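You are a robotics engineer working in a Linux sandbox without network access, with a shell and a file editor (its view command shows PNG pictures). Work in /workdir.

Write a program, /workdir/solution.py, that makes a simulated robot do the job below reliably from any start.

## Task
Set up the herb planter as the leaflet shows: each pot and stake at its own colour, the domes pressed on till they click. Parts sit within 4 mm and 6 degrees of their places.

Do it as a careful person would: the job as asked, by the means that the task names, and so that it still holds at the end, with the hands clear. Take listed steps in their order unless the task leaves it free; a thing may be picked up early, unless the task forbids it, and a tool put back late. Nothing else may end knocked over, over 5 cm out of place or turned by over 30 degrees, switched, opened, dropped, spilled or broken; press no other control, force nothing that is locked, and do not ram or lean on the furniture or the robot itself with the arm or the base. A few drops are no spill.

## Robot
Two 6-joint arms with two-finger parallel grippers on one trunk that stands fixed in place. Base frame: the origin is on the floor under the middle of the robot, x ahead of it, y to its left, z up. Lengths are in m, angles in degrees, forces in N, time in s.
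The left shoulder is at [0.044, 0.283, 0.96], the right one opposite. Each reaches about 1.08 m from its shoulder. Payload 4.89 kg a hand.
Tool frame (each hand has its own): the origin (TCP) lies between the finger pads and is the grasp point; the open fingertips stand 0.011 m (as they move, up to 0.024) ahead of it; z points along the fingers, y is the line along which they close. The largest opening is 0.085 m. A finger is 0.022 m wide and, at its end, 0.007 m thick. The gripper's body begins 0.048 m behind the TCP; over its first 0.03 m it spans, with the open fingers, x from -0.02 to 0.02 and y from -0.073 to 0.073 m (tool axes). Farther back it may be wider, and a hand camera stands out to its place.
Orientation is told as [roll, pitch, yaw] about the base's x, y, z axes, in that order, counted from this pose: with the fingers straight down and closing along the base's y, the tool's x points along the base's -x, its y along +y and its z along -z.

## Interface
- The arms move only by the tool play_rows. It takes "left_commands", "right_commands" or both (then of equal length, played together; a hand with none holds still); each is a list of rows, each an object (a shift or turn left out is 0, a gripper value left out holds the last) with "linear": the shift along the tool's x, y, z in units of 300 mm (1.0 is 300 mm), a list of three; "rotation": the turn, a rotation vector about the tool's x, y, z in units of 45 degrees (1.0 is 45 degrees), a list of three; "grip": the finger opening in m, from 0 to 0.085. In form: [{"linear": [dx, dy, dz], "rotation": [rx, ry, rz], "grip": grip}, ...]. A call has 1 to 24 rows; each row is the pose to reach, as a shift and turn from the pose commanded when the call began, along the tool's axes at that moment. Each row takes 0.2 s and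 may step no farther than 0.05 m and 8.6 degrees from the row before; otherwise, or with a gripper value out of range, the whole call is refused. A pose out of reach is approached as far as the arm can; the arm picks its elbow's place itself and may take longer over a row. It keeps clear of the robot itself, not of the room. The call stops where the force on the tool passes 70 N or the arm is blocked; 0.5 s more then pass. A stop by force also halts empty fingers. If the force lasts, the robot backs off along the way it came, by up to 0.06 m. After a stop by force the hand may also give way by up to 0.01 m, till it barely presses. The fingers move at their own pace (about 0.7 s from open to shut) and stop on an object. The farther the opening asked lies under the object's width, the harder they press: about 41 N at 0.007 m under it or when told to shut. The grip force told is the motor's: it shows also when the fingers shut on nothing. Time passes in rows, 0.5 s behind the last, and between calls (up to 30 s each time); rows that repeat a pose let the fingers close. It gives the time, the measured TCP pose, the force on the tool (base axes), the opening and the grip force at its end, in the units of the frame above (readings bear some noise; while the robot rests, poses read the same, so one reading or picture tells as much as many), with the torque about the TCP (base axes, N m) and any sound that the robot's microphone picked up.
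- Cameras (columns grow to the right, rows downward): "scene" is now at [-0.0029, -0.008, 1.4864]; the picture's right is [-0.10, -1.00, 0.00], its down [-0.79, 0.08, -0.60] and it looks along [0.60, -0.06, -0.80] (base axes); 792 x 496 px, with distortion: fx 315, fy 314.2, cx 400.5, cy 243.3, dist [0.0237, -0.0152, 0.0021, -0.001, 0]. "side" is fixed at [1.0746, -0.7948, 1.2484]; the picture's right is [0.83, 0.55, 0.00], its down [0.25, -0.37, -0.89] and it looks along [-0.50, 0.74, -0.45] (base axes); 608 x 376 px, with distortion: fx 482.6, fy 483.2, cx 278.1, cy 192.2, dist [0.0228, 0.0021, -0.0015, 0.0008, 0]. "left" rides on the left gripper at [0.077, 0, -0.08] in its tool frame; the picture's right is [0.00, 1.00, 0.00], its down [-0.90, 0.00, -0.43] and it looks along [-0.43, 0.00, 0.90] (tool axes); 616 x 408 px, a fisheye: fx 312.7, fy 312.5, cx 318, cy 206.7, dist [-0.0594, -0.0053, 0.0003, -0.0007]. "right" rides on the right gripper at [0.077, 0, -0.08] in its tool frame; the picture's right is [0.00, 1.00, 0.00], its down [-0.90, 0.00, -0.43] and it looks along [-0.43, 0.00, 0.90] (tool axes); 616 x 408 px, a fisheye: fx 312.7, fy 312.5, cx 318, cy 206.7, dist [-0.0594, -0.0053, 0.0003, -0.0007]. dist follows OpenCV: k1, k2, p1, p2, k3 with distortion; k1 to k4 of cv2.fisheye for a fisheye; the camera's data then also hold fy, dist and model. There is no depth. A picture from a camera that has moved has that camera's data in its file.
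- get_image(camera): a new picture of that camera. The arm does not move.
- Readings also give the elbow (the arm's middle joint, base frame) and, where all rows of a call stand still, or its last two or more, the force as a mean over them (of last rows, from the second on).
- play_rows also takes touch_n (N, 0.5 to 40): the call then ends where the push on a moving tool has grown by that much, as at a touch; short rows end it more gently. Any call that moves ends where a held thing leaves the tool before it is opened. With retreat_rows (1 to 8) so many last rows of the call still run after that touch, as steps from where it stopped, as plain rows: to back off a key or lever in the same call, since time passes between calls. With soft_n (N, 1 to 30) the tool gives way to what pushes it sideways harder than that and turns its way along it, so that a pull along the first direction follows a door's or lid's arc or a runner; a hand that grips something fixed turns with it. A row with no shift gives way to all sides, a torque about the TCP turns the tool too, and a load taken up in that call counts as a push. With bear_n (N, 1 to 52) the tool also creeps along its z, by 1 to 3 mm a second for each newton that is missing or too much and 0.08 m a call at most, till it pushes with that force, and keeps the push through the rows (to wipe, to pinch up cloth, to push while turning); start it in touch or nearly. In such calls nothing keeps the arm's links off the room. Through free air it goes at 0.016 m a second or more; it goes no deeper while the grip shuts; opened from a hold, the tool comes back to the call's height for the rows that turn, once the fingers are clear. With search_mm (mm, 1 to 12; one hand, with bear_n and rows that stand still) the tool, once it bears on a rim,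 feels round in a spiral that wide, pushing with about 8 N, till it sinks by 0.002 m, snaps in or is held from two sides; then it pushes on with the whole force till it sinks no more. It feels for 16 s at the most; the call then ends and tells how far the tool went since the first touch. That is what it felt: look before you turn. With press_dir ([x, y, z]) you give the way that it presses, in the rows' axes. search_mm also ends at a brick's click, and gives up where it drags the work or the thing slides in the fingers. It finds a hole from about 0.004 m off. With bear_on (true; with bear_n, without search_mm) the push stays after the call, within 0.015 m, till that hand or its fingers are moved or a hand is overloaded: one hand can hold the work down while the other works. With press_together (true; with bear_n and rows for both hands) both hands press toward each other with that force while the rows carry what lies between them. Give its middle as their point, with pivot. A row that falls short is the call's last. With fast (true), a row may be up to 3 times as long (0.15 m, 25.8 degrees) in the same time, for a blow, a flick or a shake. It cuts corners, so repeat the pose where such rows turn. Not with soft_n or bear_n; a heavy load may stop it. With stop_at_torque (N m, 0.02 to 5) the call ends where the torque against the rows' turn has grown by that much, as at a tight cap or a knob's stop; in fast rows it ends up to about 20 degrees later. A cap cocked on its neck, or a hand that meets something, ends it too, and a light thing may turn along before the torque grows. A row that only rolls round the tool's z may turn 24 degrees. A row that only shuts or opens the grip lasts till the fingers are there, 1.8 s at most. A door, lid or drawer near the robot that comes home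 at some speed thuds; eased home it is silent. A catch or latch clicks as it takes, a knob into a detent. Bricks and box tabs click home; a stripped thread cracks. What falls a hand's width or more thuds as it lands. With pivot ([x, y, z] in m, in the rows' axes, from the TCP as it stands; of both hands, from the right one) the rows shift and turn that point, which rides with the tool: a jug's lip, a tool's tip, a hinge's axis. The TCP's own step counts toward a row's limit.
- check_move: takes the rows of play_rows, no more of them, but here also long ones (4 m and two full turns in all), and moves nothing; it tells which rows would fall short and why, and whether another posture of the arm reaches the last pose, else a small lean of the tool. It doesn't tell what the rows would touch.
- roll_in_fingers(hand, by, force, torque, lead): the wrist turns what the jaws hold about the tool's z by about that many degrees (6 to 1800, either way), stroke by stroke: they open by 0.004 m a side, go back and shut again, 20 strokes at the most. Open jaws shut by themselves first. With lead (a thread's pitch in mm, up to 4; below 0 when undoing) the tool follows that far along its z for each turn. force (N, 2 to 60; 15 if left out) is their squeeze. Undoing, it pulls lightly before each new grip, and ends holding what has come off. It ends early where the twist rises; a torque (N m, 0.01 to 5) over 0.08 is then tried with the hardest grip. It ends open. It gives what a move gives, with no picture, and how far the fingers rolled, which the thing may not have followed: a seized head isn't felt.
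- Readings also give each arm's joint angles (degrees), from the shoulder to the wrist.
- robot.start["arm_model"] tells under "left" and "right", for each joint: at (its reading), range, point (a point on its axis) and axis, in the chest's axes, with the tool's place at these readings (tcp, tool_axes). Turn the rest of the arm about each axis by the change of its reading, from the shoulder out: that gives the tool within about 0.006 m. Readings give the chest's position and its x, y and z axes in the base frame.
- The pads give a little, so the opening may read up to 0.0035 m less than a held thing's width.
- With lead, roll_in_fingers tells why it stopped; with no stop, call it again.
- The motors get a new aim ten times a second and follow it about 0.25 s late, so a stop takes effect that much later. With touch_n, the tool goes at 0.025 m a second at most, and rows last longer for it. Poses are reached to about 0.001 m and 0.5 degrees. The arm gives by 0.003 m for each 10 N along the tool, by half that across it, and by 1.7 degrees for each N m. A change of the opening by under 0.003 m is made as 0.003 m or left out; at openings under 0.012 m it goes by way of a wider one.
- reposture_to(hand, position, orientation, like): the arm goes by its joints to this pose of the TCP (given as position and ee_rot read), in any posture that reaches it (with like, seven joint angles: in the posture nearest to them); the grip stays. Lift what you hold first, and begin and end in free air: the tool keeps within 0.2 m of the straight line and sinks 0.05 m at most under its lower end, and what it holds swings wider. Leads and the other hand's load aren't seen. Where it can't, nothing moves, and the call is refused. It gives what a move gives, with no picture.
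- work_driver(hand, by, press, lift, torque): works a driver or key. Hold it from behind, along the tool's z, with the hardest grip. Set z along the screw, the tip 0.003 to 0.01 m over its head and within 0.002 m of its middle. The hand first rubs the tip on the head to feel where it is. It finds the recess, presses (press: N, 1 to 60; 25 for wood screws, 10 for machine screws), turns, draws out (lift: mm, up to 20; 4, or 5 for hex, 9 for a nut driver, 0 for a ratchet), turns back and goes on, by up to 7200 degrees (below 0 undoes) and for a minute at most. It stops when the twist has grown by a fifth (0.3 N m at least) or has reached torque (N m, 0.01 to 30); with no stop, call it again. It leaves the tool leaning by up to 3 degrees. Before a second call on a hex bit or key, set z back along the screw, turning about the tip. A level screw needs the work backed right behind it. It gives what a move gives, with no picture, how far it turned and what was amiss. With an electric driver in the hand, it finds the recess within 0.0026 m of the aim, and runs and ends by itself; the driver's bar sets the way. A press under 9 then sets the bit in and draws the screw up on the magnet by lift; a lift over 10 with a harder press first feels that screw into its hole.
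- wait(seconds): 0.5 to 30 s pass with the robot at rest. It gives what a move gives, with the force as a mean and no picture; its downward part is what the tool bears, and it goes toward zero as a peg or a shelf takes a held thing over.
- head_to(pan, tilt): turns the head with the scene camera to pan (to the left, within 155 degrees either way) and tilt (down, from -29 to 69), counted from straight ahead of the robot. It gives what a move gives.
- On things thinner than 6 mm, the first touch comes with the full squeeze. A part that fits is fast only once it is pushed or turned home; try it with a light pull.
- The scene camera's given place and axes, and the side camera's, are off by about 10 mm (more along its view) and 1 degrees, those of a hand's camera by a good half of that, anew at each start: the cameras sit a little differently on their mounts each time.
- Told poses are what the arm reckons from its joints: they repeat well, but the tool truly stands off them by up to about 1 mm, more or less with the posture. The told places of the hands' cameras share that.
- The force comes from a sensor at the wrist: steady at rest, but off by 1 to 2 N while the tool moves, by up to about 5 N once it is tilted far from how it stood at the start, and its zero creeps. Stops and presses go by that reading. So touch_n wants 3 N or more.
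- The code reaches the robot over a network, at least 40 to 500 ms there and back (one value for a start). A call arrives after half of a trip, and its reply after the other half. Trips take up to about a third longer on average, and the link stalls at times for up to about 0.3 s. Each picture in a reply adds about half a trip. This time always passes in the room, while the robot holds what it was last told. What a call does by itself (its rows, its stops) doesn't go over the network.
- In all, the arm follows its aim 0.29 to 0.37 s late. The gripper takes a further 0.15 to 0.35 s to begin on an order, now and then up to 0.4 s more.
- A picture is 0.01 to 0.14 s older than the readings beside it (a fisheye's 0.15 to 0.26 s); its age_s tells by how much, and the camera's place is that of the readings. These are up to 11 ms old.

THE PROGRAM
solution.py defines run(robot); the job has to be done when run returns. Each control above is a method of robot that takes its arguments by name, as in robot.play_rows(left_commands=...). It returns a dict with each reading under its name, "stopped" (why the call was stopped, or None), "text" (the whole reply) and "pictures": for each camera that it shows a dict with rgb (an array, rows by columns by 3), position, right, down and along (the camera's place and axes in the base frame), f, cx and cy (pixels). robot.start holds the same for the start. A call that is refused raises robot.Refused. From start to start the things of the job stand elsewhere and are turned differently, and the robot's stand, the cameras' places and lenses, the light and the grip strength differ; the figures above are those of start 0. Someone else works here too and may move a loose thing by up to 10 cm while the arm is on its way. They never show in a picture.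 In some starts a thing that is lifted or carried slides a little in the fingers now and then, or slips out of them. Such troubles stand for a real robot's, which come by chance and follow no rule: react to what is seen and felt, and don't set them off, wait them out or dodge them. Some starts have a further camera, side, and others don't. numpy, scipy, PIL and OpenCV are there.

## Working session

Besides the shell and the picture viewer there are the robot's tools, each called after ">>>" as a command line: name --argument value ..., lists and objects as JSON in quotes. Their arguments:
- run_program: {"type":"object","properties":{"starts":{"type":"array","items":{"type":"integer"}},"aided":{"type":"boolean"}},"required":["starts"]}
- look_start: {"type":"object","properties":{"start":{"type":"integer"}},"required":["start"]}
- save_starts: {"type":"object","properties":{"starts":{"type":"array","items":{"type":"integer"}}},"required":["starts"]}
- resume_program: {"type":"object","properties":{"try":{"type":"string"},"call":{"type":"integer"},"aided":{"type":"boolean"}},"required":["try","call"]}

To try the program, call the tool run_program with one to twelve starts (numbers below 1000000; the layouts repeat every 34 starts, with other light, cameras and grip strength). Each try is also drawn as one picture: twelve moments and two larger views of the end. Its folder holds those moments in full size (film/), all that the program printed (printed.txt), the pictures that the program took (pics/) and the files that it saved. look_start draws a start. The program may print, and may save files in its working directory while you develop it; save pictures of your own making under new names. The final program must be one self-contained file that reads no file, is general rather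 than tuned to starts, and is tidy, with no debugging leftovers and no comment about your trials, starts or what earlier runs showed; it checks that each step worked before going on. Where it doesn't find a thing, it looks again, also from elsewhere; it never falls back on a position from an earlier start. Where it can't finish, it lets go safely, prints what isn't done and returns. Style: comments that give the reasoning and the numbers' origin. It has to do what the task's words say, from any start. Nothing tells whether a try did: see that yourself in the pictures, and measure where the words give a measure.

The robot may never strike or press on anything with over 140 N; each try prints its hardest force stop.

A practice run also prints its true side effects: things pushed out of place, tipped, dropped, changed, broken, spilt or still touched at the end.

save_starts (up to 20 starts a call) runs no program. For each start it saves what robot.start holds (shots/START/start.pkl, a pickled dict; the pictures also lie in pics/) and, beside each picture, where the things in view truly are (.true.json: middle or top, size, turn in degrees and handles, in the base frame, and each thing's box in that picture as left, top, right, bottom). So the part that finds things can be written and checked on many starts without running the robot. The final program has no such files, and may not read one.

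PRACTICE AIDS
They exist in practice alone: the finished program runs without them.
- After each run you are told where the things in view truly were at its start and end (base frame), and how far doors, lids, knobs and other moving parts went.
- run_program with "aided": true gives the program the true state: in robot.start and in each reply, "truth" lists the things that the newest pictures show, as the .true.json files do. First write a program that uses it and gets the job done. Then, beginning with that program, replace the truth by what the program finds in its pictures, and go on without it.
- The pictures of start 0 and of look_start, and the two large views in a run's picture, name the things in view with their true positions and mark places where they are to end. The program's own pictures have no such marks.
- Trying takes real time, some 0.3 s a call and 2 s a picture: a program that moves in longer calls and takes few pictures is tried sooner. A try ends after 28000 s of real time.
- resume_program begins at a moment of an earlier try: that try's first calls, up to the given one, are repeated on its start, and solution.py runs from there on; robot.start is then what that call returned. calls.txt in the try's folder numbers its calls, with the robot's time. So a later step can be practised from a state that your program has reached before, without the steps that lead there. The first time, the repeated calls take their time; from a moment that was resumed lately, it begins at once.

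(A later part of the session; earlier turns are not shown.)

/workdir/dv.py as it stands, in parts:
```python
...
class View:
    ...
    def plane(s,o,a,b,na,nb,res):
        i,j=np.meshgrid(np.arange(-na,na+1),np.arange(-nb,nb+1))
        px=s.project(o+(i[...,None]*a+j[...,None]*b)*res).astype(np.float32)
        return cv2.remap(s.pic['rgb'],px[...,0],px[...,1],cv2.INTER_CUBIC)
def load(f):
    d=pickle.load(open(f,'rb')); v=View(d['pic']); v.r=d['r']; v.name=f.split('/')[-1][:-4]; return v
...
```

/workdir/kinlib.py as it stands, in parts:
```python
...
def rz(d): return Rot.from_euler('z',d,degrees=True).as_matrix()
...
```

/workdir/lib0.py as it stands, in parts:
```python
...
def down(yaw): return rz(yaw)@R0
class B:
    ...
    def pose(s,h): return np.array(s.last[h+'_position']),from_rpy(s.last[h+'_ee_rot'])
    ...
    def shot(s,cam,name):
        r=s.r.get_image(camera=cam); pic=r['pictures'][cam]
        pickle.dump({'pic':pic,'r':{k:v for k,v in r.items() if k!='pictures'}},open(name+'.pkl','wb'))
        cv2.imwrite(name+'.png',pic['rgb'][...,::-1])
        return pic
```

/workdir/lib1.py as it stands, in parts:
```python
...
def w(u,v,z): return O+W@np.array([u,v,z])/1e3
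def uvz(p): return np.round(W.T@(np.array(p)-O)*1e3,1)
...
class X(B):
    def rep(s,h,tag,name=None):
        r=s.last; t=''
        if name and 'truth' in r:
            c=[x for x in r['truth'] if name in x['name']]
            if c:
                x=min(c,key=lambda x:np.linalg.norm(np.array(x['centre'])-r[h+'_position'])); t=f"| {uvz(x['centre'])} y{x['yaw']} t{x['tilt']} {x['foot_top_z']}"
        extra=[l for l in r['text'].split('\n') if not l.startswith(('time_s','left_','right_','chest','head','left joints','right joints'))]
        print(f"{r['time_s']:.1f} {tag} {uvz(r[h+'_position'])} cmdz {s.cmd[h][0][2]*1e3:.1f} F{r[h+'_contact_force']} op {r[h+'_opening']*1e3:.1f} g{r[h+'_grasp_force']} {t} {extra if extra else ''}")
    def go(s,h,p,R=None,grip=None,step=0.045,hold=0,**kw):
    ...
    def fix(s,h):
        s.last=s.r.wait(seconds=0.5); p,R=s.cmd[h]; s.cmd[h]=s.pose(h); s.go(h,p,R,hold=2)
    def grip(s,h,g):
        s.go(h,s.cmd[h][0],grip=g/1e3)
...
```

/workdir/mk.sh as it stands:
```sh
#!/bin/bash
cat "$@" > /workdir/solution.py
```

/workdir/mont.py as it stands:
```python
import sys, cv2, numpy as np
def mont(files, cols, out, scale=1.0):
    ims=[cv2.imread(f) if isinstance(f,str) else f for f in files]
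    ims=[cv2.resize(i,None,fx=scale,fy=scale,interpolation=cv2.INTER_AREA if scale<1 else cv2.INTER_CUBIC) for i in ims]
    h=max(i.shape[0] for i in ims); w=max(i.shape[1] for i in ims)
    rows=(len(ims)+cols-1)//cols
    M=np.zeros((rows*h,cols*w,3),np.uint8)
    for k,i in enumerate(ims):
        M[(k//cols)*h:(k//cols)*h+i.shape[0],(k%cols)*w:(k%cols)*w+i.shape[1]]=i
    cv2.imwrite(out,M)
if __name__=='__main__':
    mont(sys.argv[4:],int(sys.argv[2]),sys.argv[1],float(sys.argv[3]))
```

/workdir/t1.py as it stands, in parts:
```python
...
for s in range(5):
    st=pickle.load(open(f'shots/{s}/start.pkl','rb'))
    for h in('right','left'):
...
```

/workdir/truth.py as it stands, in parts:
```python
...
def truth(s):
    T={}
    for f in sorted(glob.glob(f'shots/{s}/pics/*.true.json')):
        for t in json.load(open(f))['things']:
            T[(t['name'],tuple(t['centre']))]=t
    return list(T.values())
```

```bash
cd /workdir; cat runs/011_start2/printed.txt; python3 mont.py v/l.png 3 1 runs/011_start2/l0.png runs/011_start2/l1.png runs/011_start2/l2.png
```

```text
543.0 over [ -0.1 181.7 979.7] cmdz 980.0 F[1.0, -0.2, -1.7] op 22.1 g42.2 | [ -0.  195.2 927. ] y135.0 t1 [0.827, 1.027] 
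546.4 touch [  0.  181.7 973.6] cmdz 973.6 F[1.1, -0.3, 0.3] op 22.1 g43.0 | [ -0.  195.2 921. ] y135.0 t1 [0.821, 1.021] ["stopped in row 6 (right hand): the force on the tool changed by as much as was asked; the commanded pose now lies on the row's line, as far along as the tool got"]
549.6 touch [ -0.3 182.3 973.7] cmdz 973.7 F[0.7, -0.3, 0.0] op 22.1 g43.4 | [ -0.7 195.9 921. ] y135.0 t1 [0.821, 1.021] ["stopped in row 6 (right hand): the force on the tool changed by as much as was asked; the commanded pose now lies on the row's line, as far along as the tool got"]
552.9 touch [  0.2 181.5 973.6] cmdz 973.6 F[1.1, -0.5, -0.2] op 22.1 g42.6 | [ -0.  195.2 921. ] y135.0 t1 [0.821, 1.021] ["stopped in row 6 (right hand): the force on the tool changed by as much as was asked; the commanded pose now lies on the row's line, as far along as the tool got"]
556.2 touch [  0.3 182.9 973.6] cmdz 973.6 F[0.7, -0.9, -0.4] op 22.1 g42.7 | [ -0.  196.6 921. ] y135.0 t1 [0.821, 1.021] ["stopped in row 6 (right hand): the force on the tool changed by as much as was asked; the commanded pose now lies on the row's line, as far along as the tool got"]
559.4 touch [ -0.7 181.  972.9] cmdz 972.9 F[0.6, -0.2, -0.9] op 22.1 g42.5 | [ -0.7 194.5 920. ] y135.0 t1 [0.82, 1.02] ["stopped in row 5 (right hand): the force on the tool changed by as much as was asked; the commanded pose now lies on the row's line, as far along as the tool got"]
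563.5 touch [ -0.4 180.7 933.8] cmdz 933.8 F[0.8, -0.1, 0.4] op 22.1 g43.0 | [ -0.  193.7 881. ] y135.0 t1 [0.781, 0.981] ["stopped in row 17 (right hand): the force on the tool changed by as much as was asked; the commanded pose now lies on the row's line, as far along as the tool got"]
566.3 bear [ -0.1 180.2 933.4] cmdz 933.4 F[1.0, -1.5, 24.1] op 22.1 g43.0 | [ -0.  193.7 881. ] y135.0 t1 [0.781, 0.981] 
568.7 open [ -0.4 180.  933.4] cmdz 933.4 F[1.0, -0.7, -0.6] op 44.9 g0.1 | [ -0.  195.2 881. ] y135.0 t0 [0.781, 0.981] 
570.7 back [ -0.6 124.9 977.4] cmdz 977.4 F[1.3, 0.3, -1.1] op 44.9 g0.1 | [ -0.  195.2 881. ] y135.0 t0 [0.781, 0.981] 
579.5 top [   0.3  195.2 1005.1] cmdz 1005.1 F[-1.0, -0.3, 0.6] op 0.0 g32.6 | [ -0.  195.2 881. ] y135.0 t0 [0.781, 0.981] ["stopped in row 10 (right hand): the force on the tool changed by as much as was asked; the commanded pose now lies on the row's line, as far along as the tool got"]
583.5 bear [   0.2  195.8 1005. ] cmdz 1005.0 F[-4.1, -0.4, 44.5] op 0.0 g32.3 | [ -0.  195.2 881. ] y135.0 t0 [0.781, 0.981] 
587.7 away [ 251.1  -49.1 1099.4] cmdz 1100.0 F[-0.1, -0.4, -0.8] op 84.9 g0.0 | [ -0.  195.2 881. ] y135.0 t0 [0.781, 0.981] 
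600.6 at [  0.8 319.8 788.9] cmdz 789.0 F[-0.3, 0.3, -0.2] op 50.4 g0.1 | [  0.  288.5 768. ] y-45.0 t0 [0.751, 0.785] 
602.3 grip [  0.7 319.8 788.8] cmdz 789.0 F[-0.5, 0.7, -0.2] op 26.0 g43.0 | [  0.  288.5 768. ] y-45.0 t0 [0.751, 0.785] 
604.8 lift [  0.4 319.8 830.2] cmdz 830.0 F[0.9, -0.3, -1.9] op 26.0 g42.5 | [  0.  288.5 809. ] y-45.0 t0 [0.792, 0.826] 
612.4 over [   0.7  194.9 1070.2] cmdz 1070.0 F[0.9, 1.2, -1.7] op 26.0 g42.5 | [   0.7  163.3 1044. ] y-45.0 t0 [1.027, 1.061] 
```

View /workdir/v/l.png

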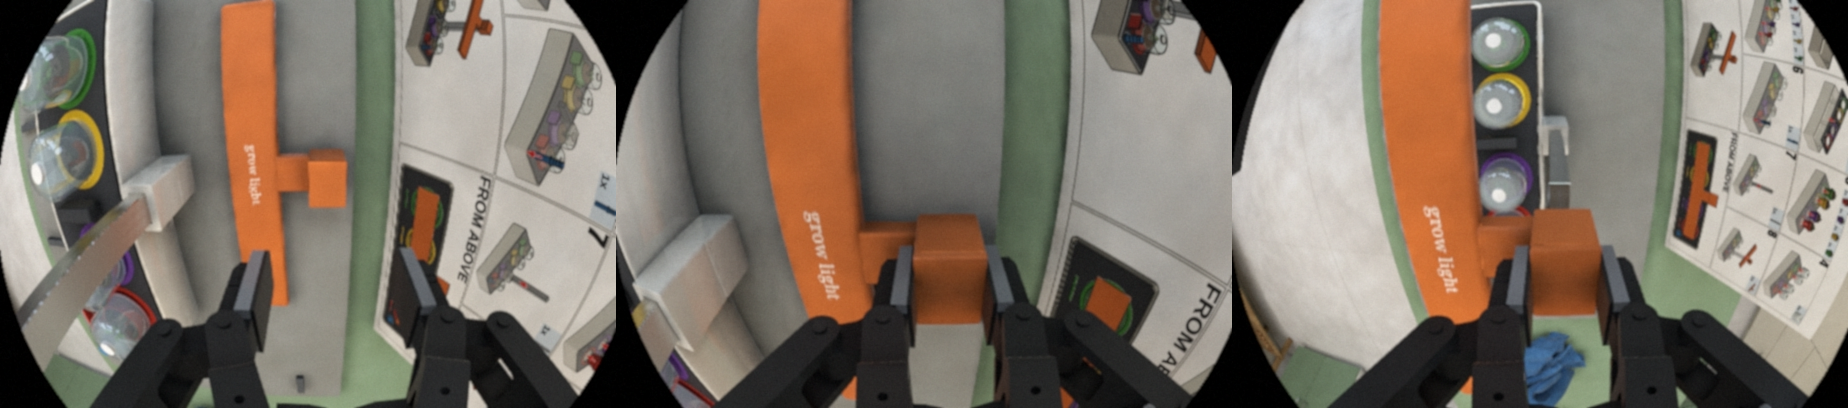

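View /workdir/runs/011_start2/film.png

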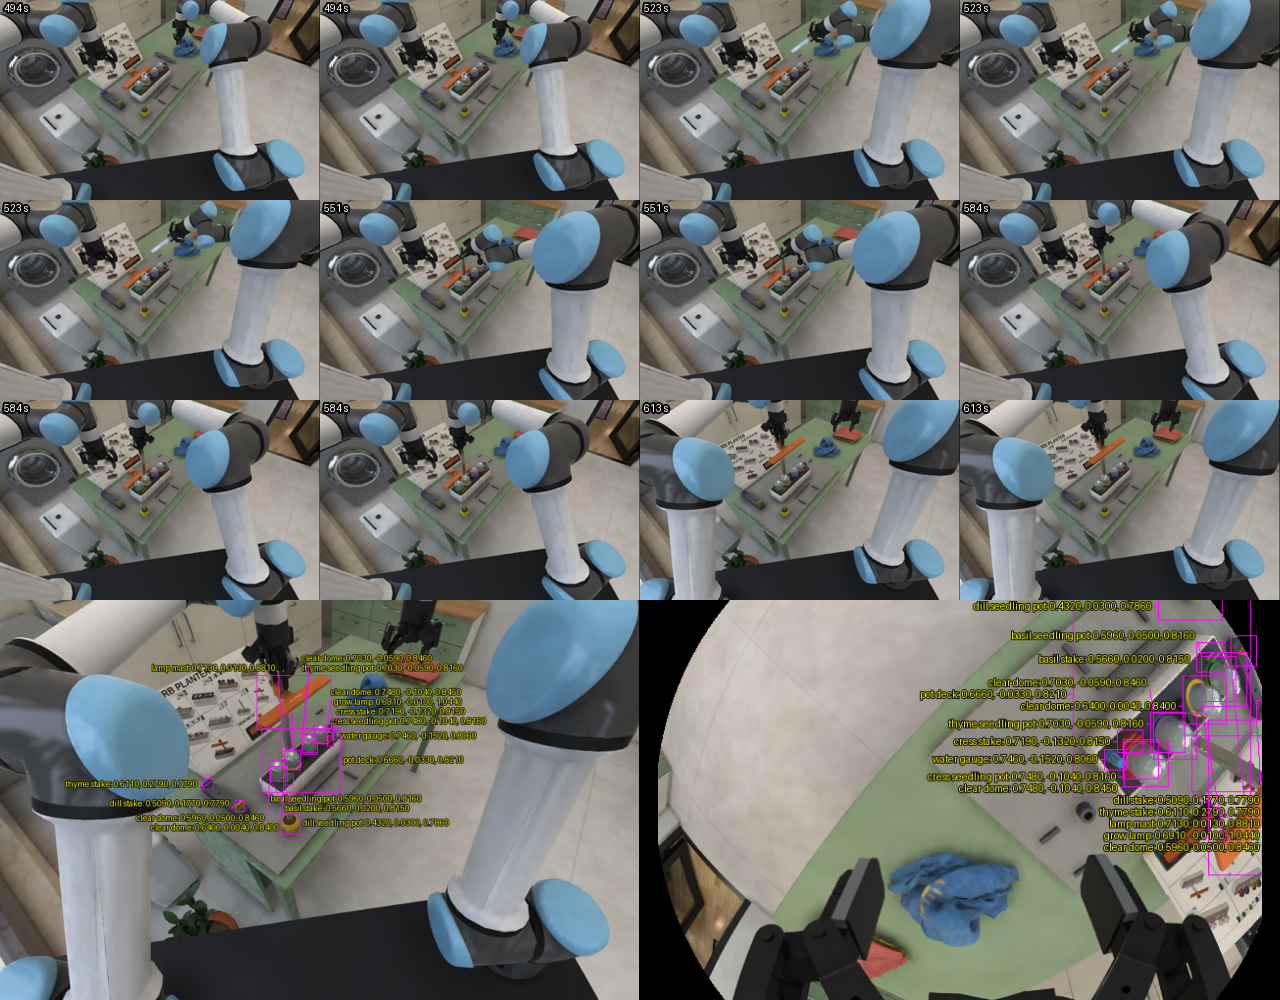

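```bash
cd /workdir; cat > e7.py <<'EOF'
def run(robot):
    b=X(robot); h='left'; R=down(-45)
    b.go(h,w(0,195,1032),R,hold=2); b.rep(h,'over','grow'); b.shot(h,'l3')
    for du,dv in((0,3),(0,2),(0,1.5),(0,1),(0,.5),(0,0),(0,-.5),(0,-1)):
        b.go(h,w(du,195+dv,1028),hold=1)
        b.go(h,w(du,195+dv,1014),step=.002,touch_n=4); b.rep(h,'touch','grow')
        if b.cmd[h][0][2]<1.016: break
    b.go(h,b.cmd[h][0]-[0,0,.04],step=.003,touch_n=6); b.rep(h,'touch','grow')
    b.go(h,b.cmd[h][0],hold=8,bear_n=25); b.rep(h,'bear','grow')
    b.grip(h,45); b.rep(h,'open','grow')
    b.go(h,b.cmd[h][0]+[0,0,.1],step=.02); b.cmd[h]=b.pose(h); b.rep(h,'back','grow'); b.shot(h,'l4'); b.fix(h); b.rep(h,'back','grow')
    print([ (x['name'],uvz(x['centre']),x['tilt'],x['yaw']) for x in b.last['truth']])
EOF
./mk.sh lib0.py lib1.py e7.py
```

```text
(no output)
```

>>> resume_program --try "011_start2" --call 348 --aided true

```text
start 2: the program ran to its end; ended at 644 s after 17 calls; force stops 0; side effects: none; picture: runs/012_start2/film.png
truly, at the start (base frame, m): pot deck middle [0.575, -0.125, 0.773], turned -45.0 degrees; basil seedling pot middle [0.476, 0.09, 0.786], turned -45.0 degrees; basil stake middle [0.577, 0.245, 0.779], turned -45.0 degrees; dill seedling pot middle [0.354, 0.085, 0.786], turned -45.0 degrees; dill stake middle [0.509, 0.177, 0.779], turned -45.0 degrees; thyme seedling pot middle [0.412, 0.141, 0.786], turned -45.0 degrees; thyme stake middle [0.611, 0.278, 0.779], turned -45.0 degrees; cress seedling pot middle [0.401, 0.001, 0.786], turned 76.0 degrees; cress stake middle [0.543, 0.211, 0.779], turned -45.0 degrees; water gauge middle [0.861, -0.154, 0.795], turned -45.0 degrees; lamp mast middle [0.947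, -0.17, 0.766], turned -45.0 degrees; grow lamp middle [0.779, 0.079, 0.768], turned -45.0 degrees; clear dome middle [0.819, -0.214, 0.774], turned 53.0 degrees; clear dome middle [0.774, -0.373, 0.774], turned 120.0 degrees; clear dome middle [0.848, -0.283, 0.774], turned -45.0 degrees; clear dome middle [0.75, -0.26, 0.774], turned 32.0 degrees
truly, at the end (base frame, m): pot deck middle [0.666, -0.033, 0.821], turned -45.0 degrees; basil seedling pot middle [0.596, 0.05, 0.816], turned -45.0 degrees; basil stake middle [0.566, 0.02, 0.815], turned -45.0 degrees; dill seedling pot middle [0.432, 0.03, 0.786], turned -17.0 degrees; dill stake middle [0.509, 0.177, 0.779], turned -45.0 degrees; thyme seedling pot middle [0.703, -0.059, 0.816], turned -46.0 degrees; thyme stake middle [0.611, 0.279, 0.779], turned -45.0 degrees; cress seedling pot middle [0.748, -0.104, 0.816], turned 80.0 degrees; cress stake middle [0.719, -0.132, 0.815], turned -45.0 degrees; water gauge middle [0.746, -0.152, 0.806], turned -45.0 degrees; lamp mast middle [0.711, 0.011, 0.881], turned 135.0 degrees; grow lamp middle [0.688, -0.013, 0.967], turned -45.0 degrees; clear dome middle [0.596, 0.05, 0.846], turned 38.0 degrees; clear dome middle [0.64, 0.004, 0.84], turned 119.0 degrees; clear dome middle [0.703, -0.059, 0.846], turned -46.0 degrees; clear dome middle [0.748, -0.104, 0.845], turned 35.0 degrees
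commanded pose now lies on the row's line, as far along as the tool got"]
622.0 touch [   0.4  197.1 1018.9] cmdz 1018.9 F[0.0, -0.1, 0.4] op 26.0 g42.9 | [ -0.  165.5 998. ] y-45.0 t1 [0.98, 1.017] ["stopped in row 8 (left hand): the force on the tool changed by as much as was asked; the commanded pose now lies on the row's line, as far along as the tool got"]
625.9 touch [  -0.1  196.7 1019. ] cmdz 1019.0 F[0.6, -0.4, 0.7] op 26.0 g42.5 | [ -0.  165.5 998. ] y-45.0 t1 [0.98, 1.017] ["stopped in row 8 (left hand): the force on the tool changed by as much as was asked; the commanded pose now lies on the row's line, as far along as the tool got"]
629.8 touch [  -0.   195.4 1013.8] cmdz 1014.0 F[-0.3, -0.4, -0.9] op 26.0 g43.0 | [ -0. 164. 993.] y-45.0 t1 [0.974, 1.011] 
632.9 touch [ -0.1 195.1 988.9] cmdz 988.9 F[-0.2, 0.4, 1.1] op 26.0 g42.7 | [ -0. 164. 968.] y-45.0 t1 [0.95, 0.987] ["stopped in row 12 (left hand): the force on the tool changed by as much as was asked; the commanded pose now lies on the row's line, as far along as the tool got"]
635.7 bear [  0.8 195.4 988.9] cmdz 988.9 F[-1.3, 1.1, 24.7] op 26.0 g42.7 | [  0.7 163.3 968. ] y-45.0 t1 [0.949, 0.987] 
638.2 open [  1.2 195.7 989.1] cmdz 988.9 F[0.3, 0.3, 0.4] op 45.3 g0.0 | [  0.7 159.1 967. ] y-45.0 t3 [0.947, 0.986] 
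640.1 back [  -0.2  195.7 1075.9] cmdz 1075.9 F[0.6, 0.2, -0.2] op 45.3 g0.1 | [  0.7 159.1 967. ] y-45.0 t3 [0.947, 0.986] 
643.5 back [  -0.1  195.7 1075.9] cmdz 1075.9 F[1.0, 0.6, -0.3] op 45.3 g0.1 | [  0.7 159.1 967. ] y-45.0 t3 [0.947, 0.986] 
[('pot deck', array([ -0.7, 129.4, 821. ]), 0, -45.0), ('basil seedling pot', array([-108.9,  138.6,  816. ]), 0, -45.0), ('basil stake', array([-108.9,   96.2,  815. ]), 0, -45.0), ('dill seedling pot', array([-210.7,    8.5,  786. ]), 0, -17.0), ('dill stake', array([-260.2,  166.9,  779. ]), 0, -45.0), ('thyme seedling pot', array([ 43.8, 137.2, 816. ]), 0, -46.0), ('thyme stake', array([-260.2,  311.1,  779. ]), 0, -45.0), ('cress seedling pot', array([107.5, 137.2, 816. ]), 0, 80.0), ('cress stake', array([106.8,  96.9, 815. ]), 0, -45.0), ('water gauge', array([140. , 101.8, 806. ]), 0, -45.0), ('lamp mast', array([ -0. , 192.3, 881. ]), 1, 135.0), ('grow lamp', array([  0.7, 159.1, 967. ]), 3, -45.0), ('clear dome', array([-108.9,  138.6,  846. ]), 0, 38.0), ('clear dome', array([-45.3, 137.2, 840. ]), 0, 119.0), ('clear dome', array([ 43.8, 137.2, 846. ]), 0, -46.0), ('clear dome', array([107.5, 137.2, 845. ]), 0, 35.0)]
```

```bash
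cd /workdir; head -5 runs/012_start2/printed.txt | cut -c1-150; ls runs/004_start2 runs/005_start2 | tr '\n' ' '; ls runs/012_start2/film; python3 - <<'EOF'
import pickle
d=pickle.load(open('shots/2/start.pkl','rb'))
print([k for k in d]); print(d['text'][:1500])
EOF
```

```text
613.9 over [  -0.1  195.4 1031.9] cmdz 1032.0 F[0.0, -0.3, -1.0] op 26.0 g42.4 | [  -0.  164. 1011.] y-45.0 t1 [0.992, 1.03] 
618.3 touch [  -0.7  198.6 1018.9] cmdz 1018.9 F[0.4, 0.7, 0.6] op 26.0 g42.6 | [ -0.7 167.6 998. ] y-45.0 t1 [0.98, 1.017] ["stopped in row 8 (left h
622.0 touch [   0.4  197.1 1018.9] cmdz 1018.9 F[0.0, -0.1, 0.4] op 26.0 g42.9 | [ -0.  165.5 998. ] y-45.0 t1 [0.98, 1.017] ["stopped in row 8 (left 
625.9 touch [  -0.1  196.7 1019. ] cmdz 1019.0 F[0.6, -0.4, 0.7] op 26.0 g42.5 | [ -0.  165.5 998. ] y-45.0 t1 [0.98, 1.017] ["stopped in row 8 (left 
629.8 touch [  -0.   195.4 1013.8] cmdz 1014.0 F[-0.3, -0.4, -0.9] op 26.0 g43.0 | [ -0. 164. 993.] y-45.0 t1 [0.974, 1.011] 
runs/004_start2: calls.txt deck0.pkl deck0.png deck1.pkl deck1.png domes0.pkl domes0.png film film.png lamp0.pkl lamp0.png leaf0.pkl leaf0.png leaf1.pkl leaf1.png leaf2.pkl leaf2.png leaf3.pkl leaf3.png leaf4.pkl leaf4.png mast0.pkl mast0.png pics pots0.pkl pots0.png printed.txt solution.py stakes0.pkl stakes0.png tank0.pkl tank0.png tank1.pkl tank1.png  runs/005_start2: calL0.pkl calL0.png calL1.pkl calL1.png calL10.pkl calL10.png calL2.pkl calL2.png calL3.pkl calL3.png calL5.pkl calL5.png calL6.pkl calL6.png calL7.pkl calL7.png calL8.pkl calL8.png calL9.pkl calL9.png calR0.pkl calR0.png calR1.pkl calR1.png calR10.pkl calR10.png calR2.pkl calR2.png calR3.pkl calR3.png calR4.pkl calR4.png calR5.pkl calR5.png calR6.pkl calR6.png calR7.pkl calR7.png calR8.pkl calR8.png calR9.pkl calR9.png calls.txt deck3.pkl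 deck3.png dome1.pkl dome1.png dome2.pkl dome2.png dome3.pkl dome3.png dome4.pkl dome4.png film film.png gauge0.pkl gauge0.png gauge1.pkl gauge1.png gauge2.pkl gauge2.png lamp1.pkl lamp1.png mast1.pkl mast1.png mast2.pkl mast2.png pics pot1.pkl pot1.png pot2.pkl pot2.png pot3.pkl pot3.png printed.txt sock0.pkl sock0.png sock1.pkl sock1.png sock2.pkl sock2.png solution.py st1.pkl st1.png st2.pkl st2.png st3.pkl st3.png 00_537s.png
01_537s.png
02_566s.png
03_566s.png
04_566s.png
05_601s.png
06_601s.png
07_633s.png
08_633s.png
09_633s.png
10_644s.png
11_644s.png
['stopped', 'text', 'time_s', 'left_position', 'left_ee_rot', 'left_contact_force', 'left_wrist_torque', 'left_opening', 'left_grasp_force', 'left_joint angles', 'left_elbow', 'right_position', 'right_ee_rot', 'right_contact_force', 'right_wrist_torque', 'right_opening', 'right_grasp_force', 'right_joint angles', 'right_elbow', 'chest position', 'chest axes', 'head pan, tilt', 'pictures', 'arm_model']
time_s: 0.0
left_position: [0.6515, 0.2563, 1.0151]
left_ee_rot: [0.0, -0.1, -0.2]
left_contact_force: [0.0, 0.0, 0.0]
left_wrist_torque: [0.0, 0.0, 0.0]
left_opening: 0.0851
left_grasp_force: 0.1
left_joint angles: [2.8, 16.7, 0.0, 89.6, 106.4, 90.0, 2.7]
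left_elbow: [0.1821, 0.407, 1.367]
right_position: [0.6499, -0.3091, 1.0988]
right_ee_rot: [0.0, -0.1, -0.1]
right_contact_force: [0.0, 0.0, 0.0]
right_wrist_torque: [0.0, 0.0, 0.0]
right_opening: 0.0851
right_grasp_force: 0.1
right_joint angles: [-2.2, 12.8, 0.0, 82.1, 95.0, 90.0, -2.2]
right_elbow: [0.154, -0.417, 1.374]
chest position: [-0.0, 0.0002, 0.96]
chest axes: [[1.0, -0.0002, 0.0], [0.0002, 1.0, 0.0], [0.0, 0.0, 1.0]]
head pan, tilt: [-7.9, 52.9]
```

View /workdir/runs/012_start2/film.png

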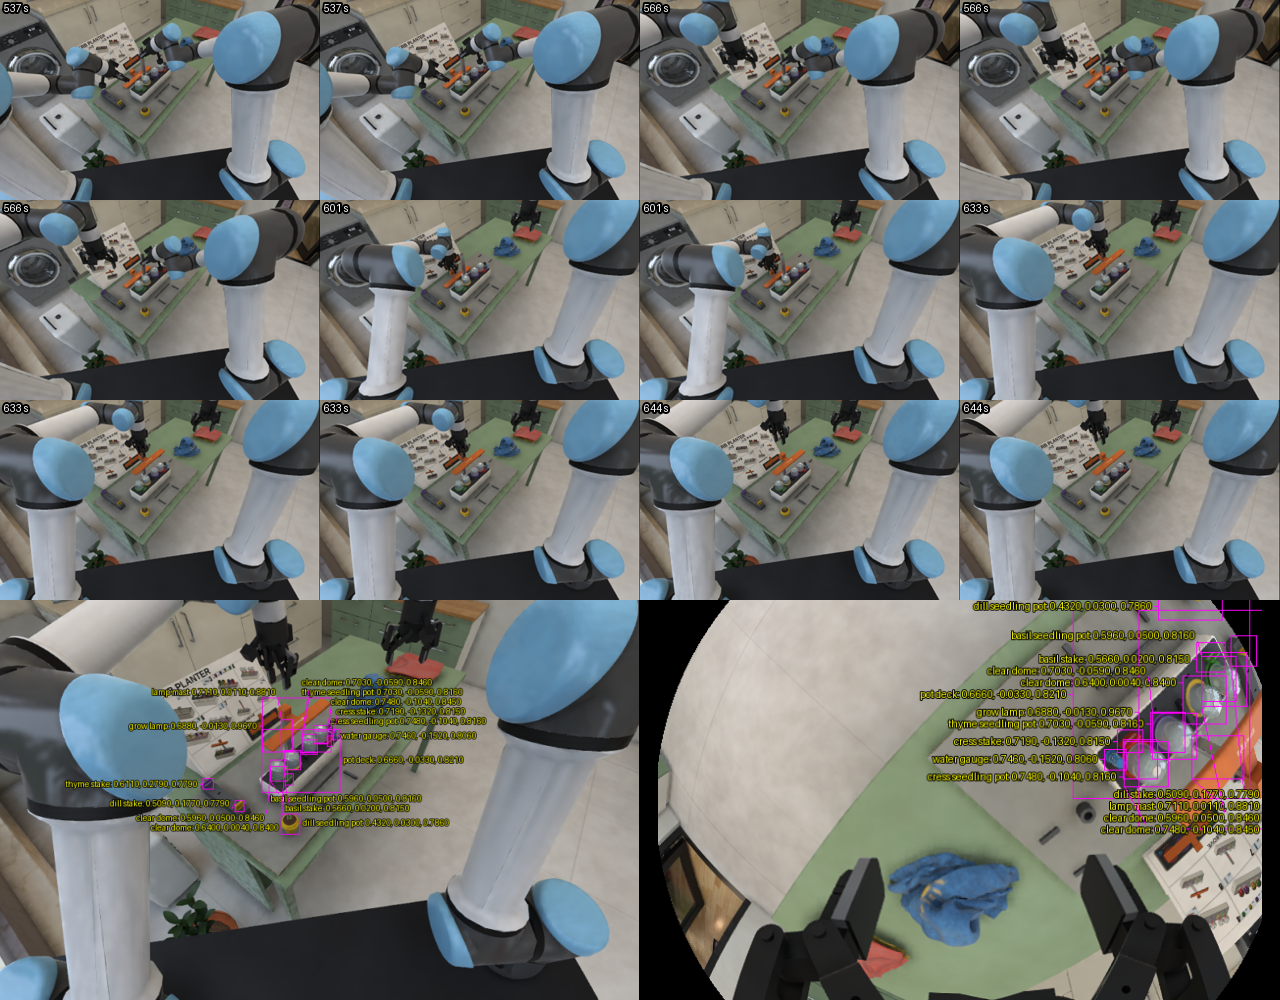

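```bash
cd /workdir; cat runs/012_start2/calls.txt | tail -20; python3 mont.py v/l.png 2 1.5 runs/004_start2/leaf[1-4].png; cat > e8.py <<'EOF'
def run(robot):
    b=X(robot); h='left'; R=down(-45)
    b.rep(h,'start','grow')
    b.go(h,b.cmd[h][0],hold=22,bear_n=52); b.rep(h,'bear','grow')
    b.grip(h,45); b.rep(h,'open','grow')
    b.go(h,b.cmd[h][0]+[0,0,.1],step=.02); b.cmd[h]=b.pose(h); b.rep(h,'back','grow')
EOF
./mk.sh lib0.py lib1.py e8.py
```

```text
346 609.5 s play_rows
347 610.8 s wait
348 612.4 s play_rows
349 613.9 s play_rows
350 614.2 s get_image
351 615.8 s play_rows
352 618.3 s play_rows
353 619.6 s play_rows
354 622.0 s play_rows
355 623.4 s play_rows
356 625.9 s play_rows
357 627.2 s play_rows
358 629.8 s play_rows
359 632.9 s play_rows
360 635.7 s play_rows
361 638.2 s play_rows
362 640.1 s play_rows
363 640.4 s get_image
364 641.9 s wait
365 643.5 s play_rows
```

View /workdir/v/l.png

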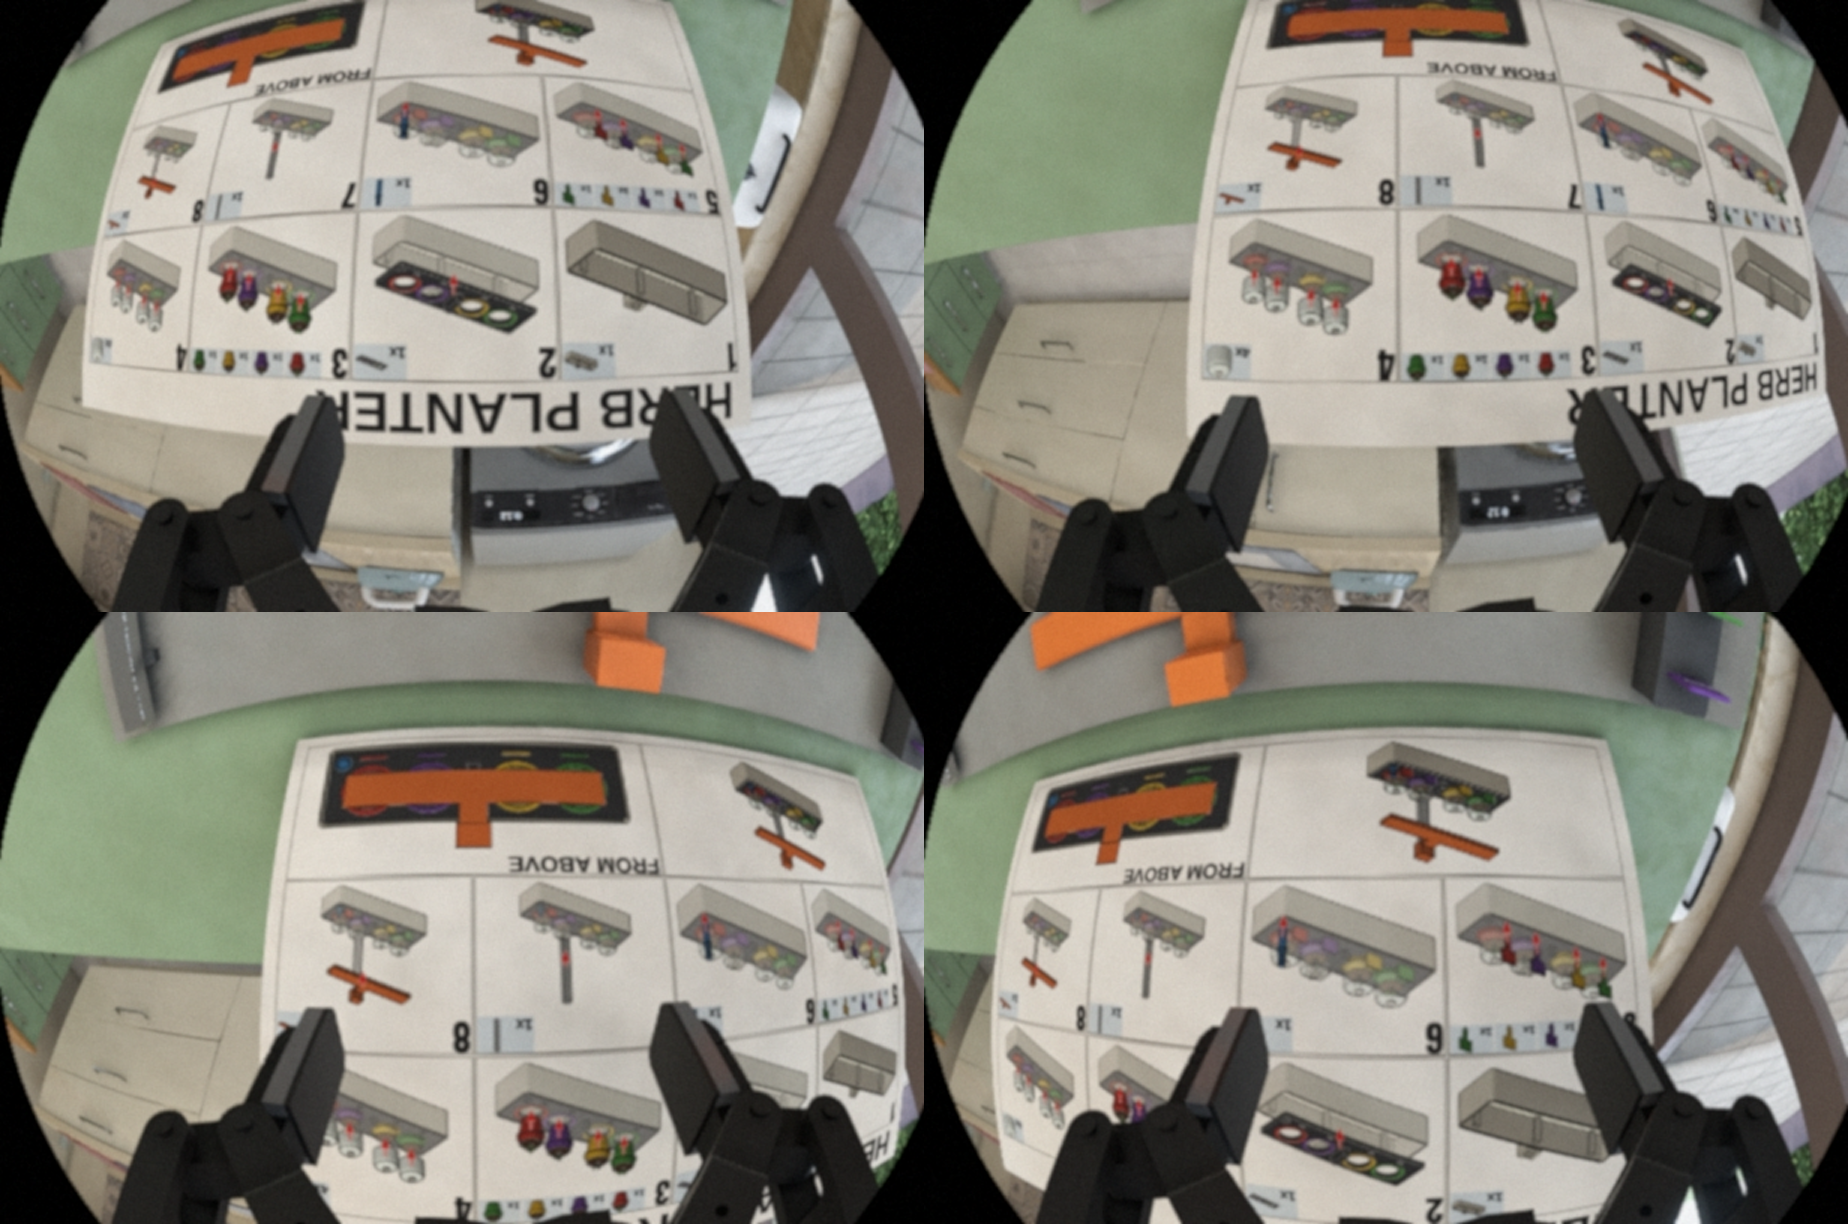

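>>> resume_program --try "012_start2" --call 359 --aided true

```text
start 2: the program ran to its end; ended at 643 s after 3 calls; force stops 0; side effects: none; picture: runs/013_start2/film.png
truly, at the start (base frame, m): pot deck middle [0.575, -0.125, 0.773], turned -45.0 degrees; basil seedling pot middle [0.476, 0.09, 0.786], turned -45.0 degrees; basil stake middle [0.577, 0.245, 0.779], turned -45.0 degrees; dill seedling pot middle [0.354, 0.085, 0.786], turned -45.0 degrees; dill stake middle [0.509, 0.177, 0.779], turned -45.0 degrees; thyme seedling pot middle [0.412, 0.141, 0.786], turned -45.0 degrees; thyme stake middle [0.611, 0.278, 0.779], turned -45.0 degrees; cress seedling pot middle [0.401, 0.001, 0.786], turned 76.0 degrees; cress stake middle [0.543, 0.211, 0.779], turned -45.0 degrees; water gauge middle [0.861, -0.154, 0.795], turned -45.0 degrees; lamp mast middle [0.947, -0.17, 0.766], turned -45.0 degrees; grow lamp middle [0.779, 0.079, 0.768], turned -45.0 degrees; clear dome middle [0.819, -0.214, 0.774], turned 53.0 degrees; clear dome middle [0.774, -0.373, 0.774], turned 120.0 degrees; clear dome middle [0.848, -0.283, 0.774], turned -45.0 degrees; clear dome middle [0.75, -0.26, 0.774], turned 32.0 degrees
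truly, at the end (base frame, m): pot deck middle [0.666, -0.033, 0.821], turned -45.0 degrees; basil seedling pot middle [0.596, 0.05, 0.816], turned -45.0 degrees; basil stake middle [0.566, 0.02, 0.815], turned -45.0 degrees; dill seedling pot middle [0.432, 0.03, 0.786], turned -17.0 degrees; dill stake middle [0.509, 0.177, 0.779], turned -45.0 degrees; thyme seedling pot middle [0.703, -0.059, 0.816], turned -46.0 degrees; thyme stake middle [0.611, 0.279, 0.779], turned -45.0 degrees; cress seedling pot middle [0.748, -0.104, 0.816], turned 80.0 degrees; cress stake middle [0.719, -0.132, 0.815], turned -45.0 degrees; water gauge middle [0.746, -0.152, 0.806], turned -45.0 degrees; lamp mast middle [0.711, 0.011, 0.881], turned 135.0 degrees; grow lamp middle [0.688, -0.012, 0.967], turned -45.0 degrees; clear dome middle [0.596, 0.05, 0.846], turned 38.0 degrees; clear dome middle [0.64, 0.004, 0.84], turned 119.0 degrees; clear dome middle [0.703, -0.059, 0.846], turned -46.0 degrees; clear dome middle [0.748, -0.104, 0.845], turned 35.0 degrees
632.9 start [ -0.  195.2 989. ] cmdz 989.0 F[-0.2, 0.4, 1.1] op 26.0 g42.8 | [ -0. 164. 968.] y-45.0 t1 [0.95, 0.987] ["stopped in row 12 (left hand): the force on the tool changed by as much as was asked; the commanded pose now lies on the row's line, as far along as the tool got"]
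638.5 bear [  1.5 195.7 987. ] cmdz 987.0 F[-2.2, 0.0, 50.9] op 26.0 g42.8 | [  1.4 164.  968. ] y-45.0 t0 [0.95, 0.986] 
640.9 open [  1.9 196.1 987.1] cmdz 987.0 F[0.1, -0.3, -0.7] op 45.3 g0.0 | [ -0.  159.8 967. ] y-45.0 t3 [0.947, 0.986] 
642.9 back [   1.6  195.7 1058.9] cmdz 1058.9 F[0.3, 0.7, -0.4] op 45.3 g0.1 | [ -0.  159.8 967. ] y-45.0 t3 [0.947, 0.986]
```

```bash
cd /workdir; R=runs/005_start2; python3 mont.py v/a.png 3 1 $R/calR0.png $R/calR5.png $R/sock0.png $R/sock1.png $R/pot1.png $R/pot2.png $R/st1.png $R/st2.png $R/gauge1.png $R/mast1.png $R/dome1.png $R/dome3.png
```

```text
(no output)
```

View /workdir/v/a.png

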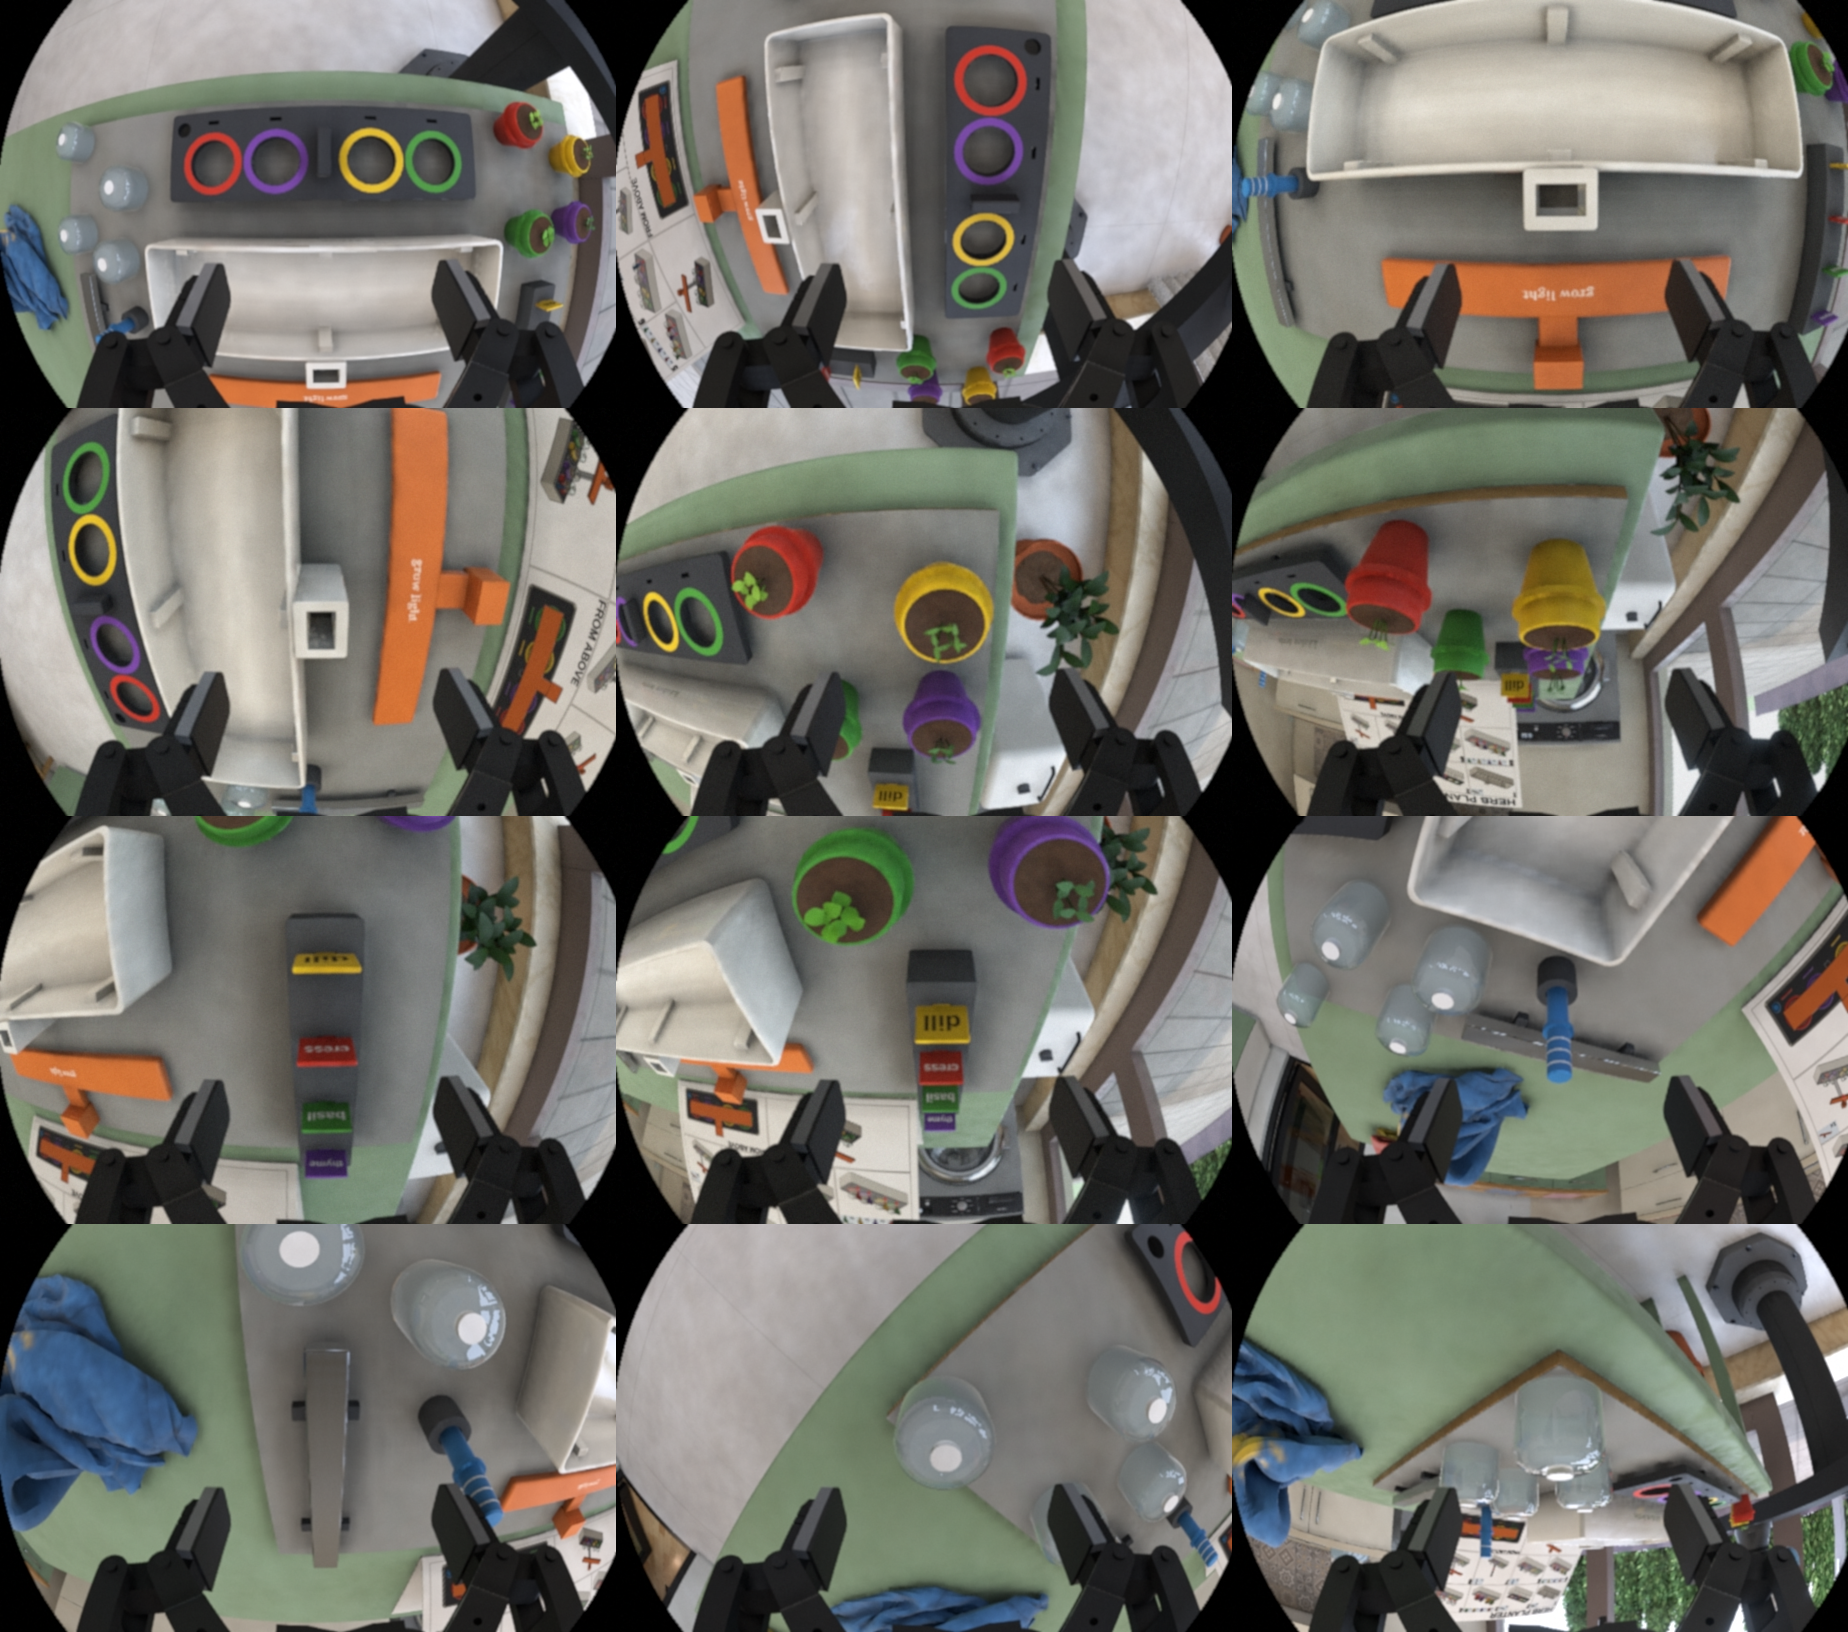

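```bash
cd /workdir; cat truth.py mont.py; python3 - <<'EOF'
import pickle,numpy as np,cv2
from dv import *
from truth import truth
ims=[]
for s in range(34):
    d=pickle.load(open(f'shots/{s}/start.pkl','rb')); v=View(d['pictures']['scene'])
    T=truth(s); dk=[x for x in T if x['name']=='pot deck'][0] if isinstance(T,list) else None
    W=rz(dk['yaw']); o=np.array(dk['centre']); o[2]=.76
    im=v.plane(o+W@[.04,.13,0],W[:,0],-W[:,1],185,100,.003)[...,::-1].copy()
    cv2.putText(im,str(s),(3,14),0,.5,(0,0,255),2); ims.append(im)
mont(ims,5,'v/a.png',1)
EOF
```

```text
import json,glob,numpy as np,pickle
def truth(s):
    T={}
    for f in sorted(glob.glob(f'shots/{s}/pics/*.true.json')):
        for t in json.load(open(f))['things']:
            T[(t['name'],tuple(t['centre']))]=t
    return list(T.values())
import sys, cv2, numpy as np
def mont(files, cols, out, scale=1.0):
    ims=[cv2.imread(f) if isinstance(f,str) else f for f in files]
    ims=[cv2.resize(i,None,fx=scale,fy=scale,interpolation=cv2.INTER_AREA if scale<1 else cv2.INTER_CUBIC) for i in ims]
    h=max(i.shape[0] for i in ims); w=max(i.shape[1] for i in ims)
    rows=(len(ims)+cols-1)//cols
    M=np.zeros((rows*h,cols*w,3),np.uint8)
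    for k,i in enumerate(ims):
        M[(k//cols)*h:(k//cols)*h+i.shape[0],(k%cols)*w:(k%cols)*w+i.shape[1]]=i
    cv2.imwrite(out,M)
if __name__=='__main__':
    mont(sys.argv[4:],int(sys.argv[2]),sys.argv[1],float(sys.argv[3]))
```

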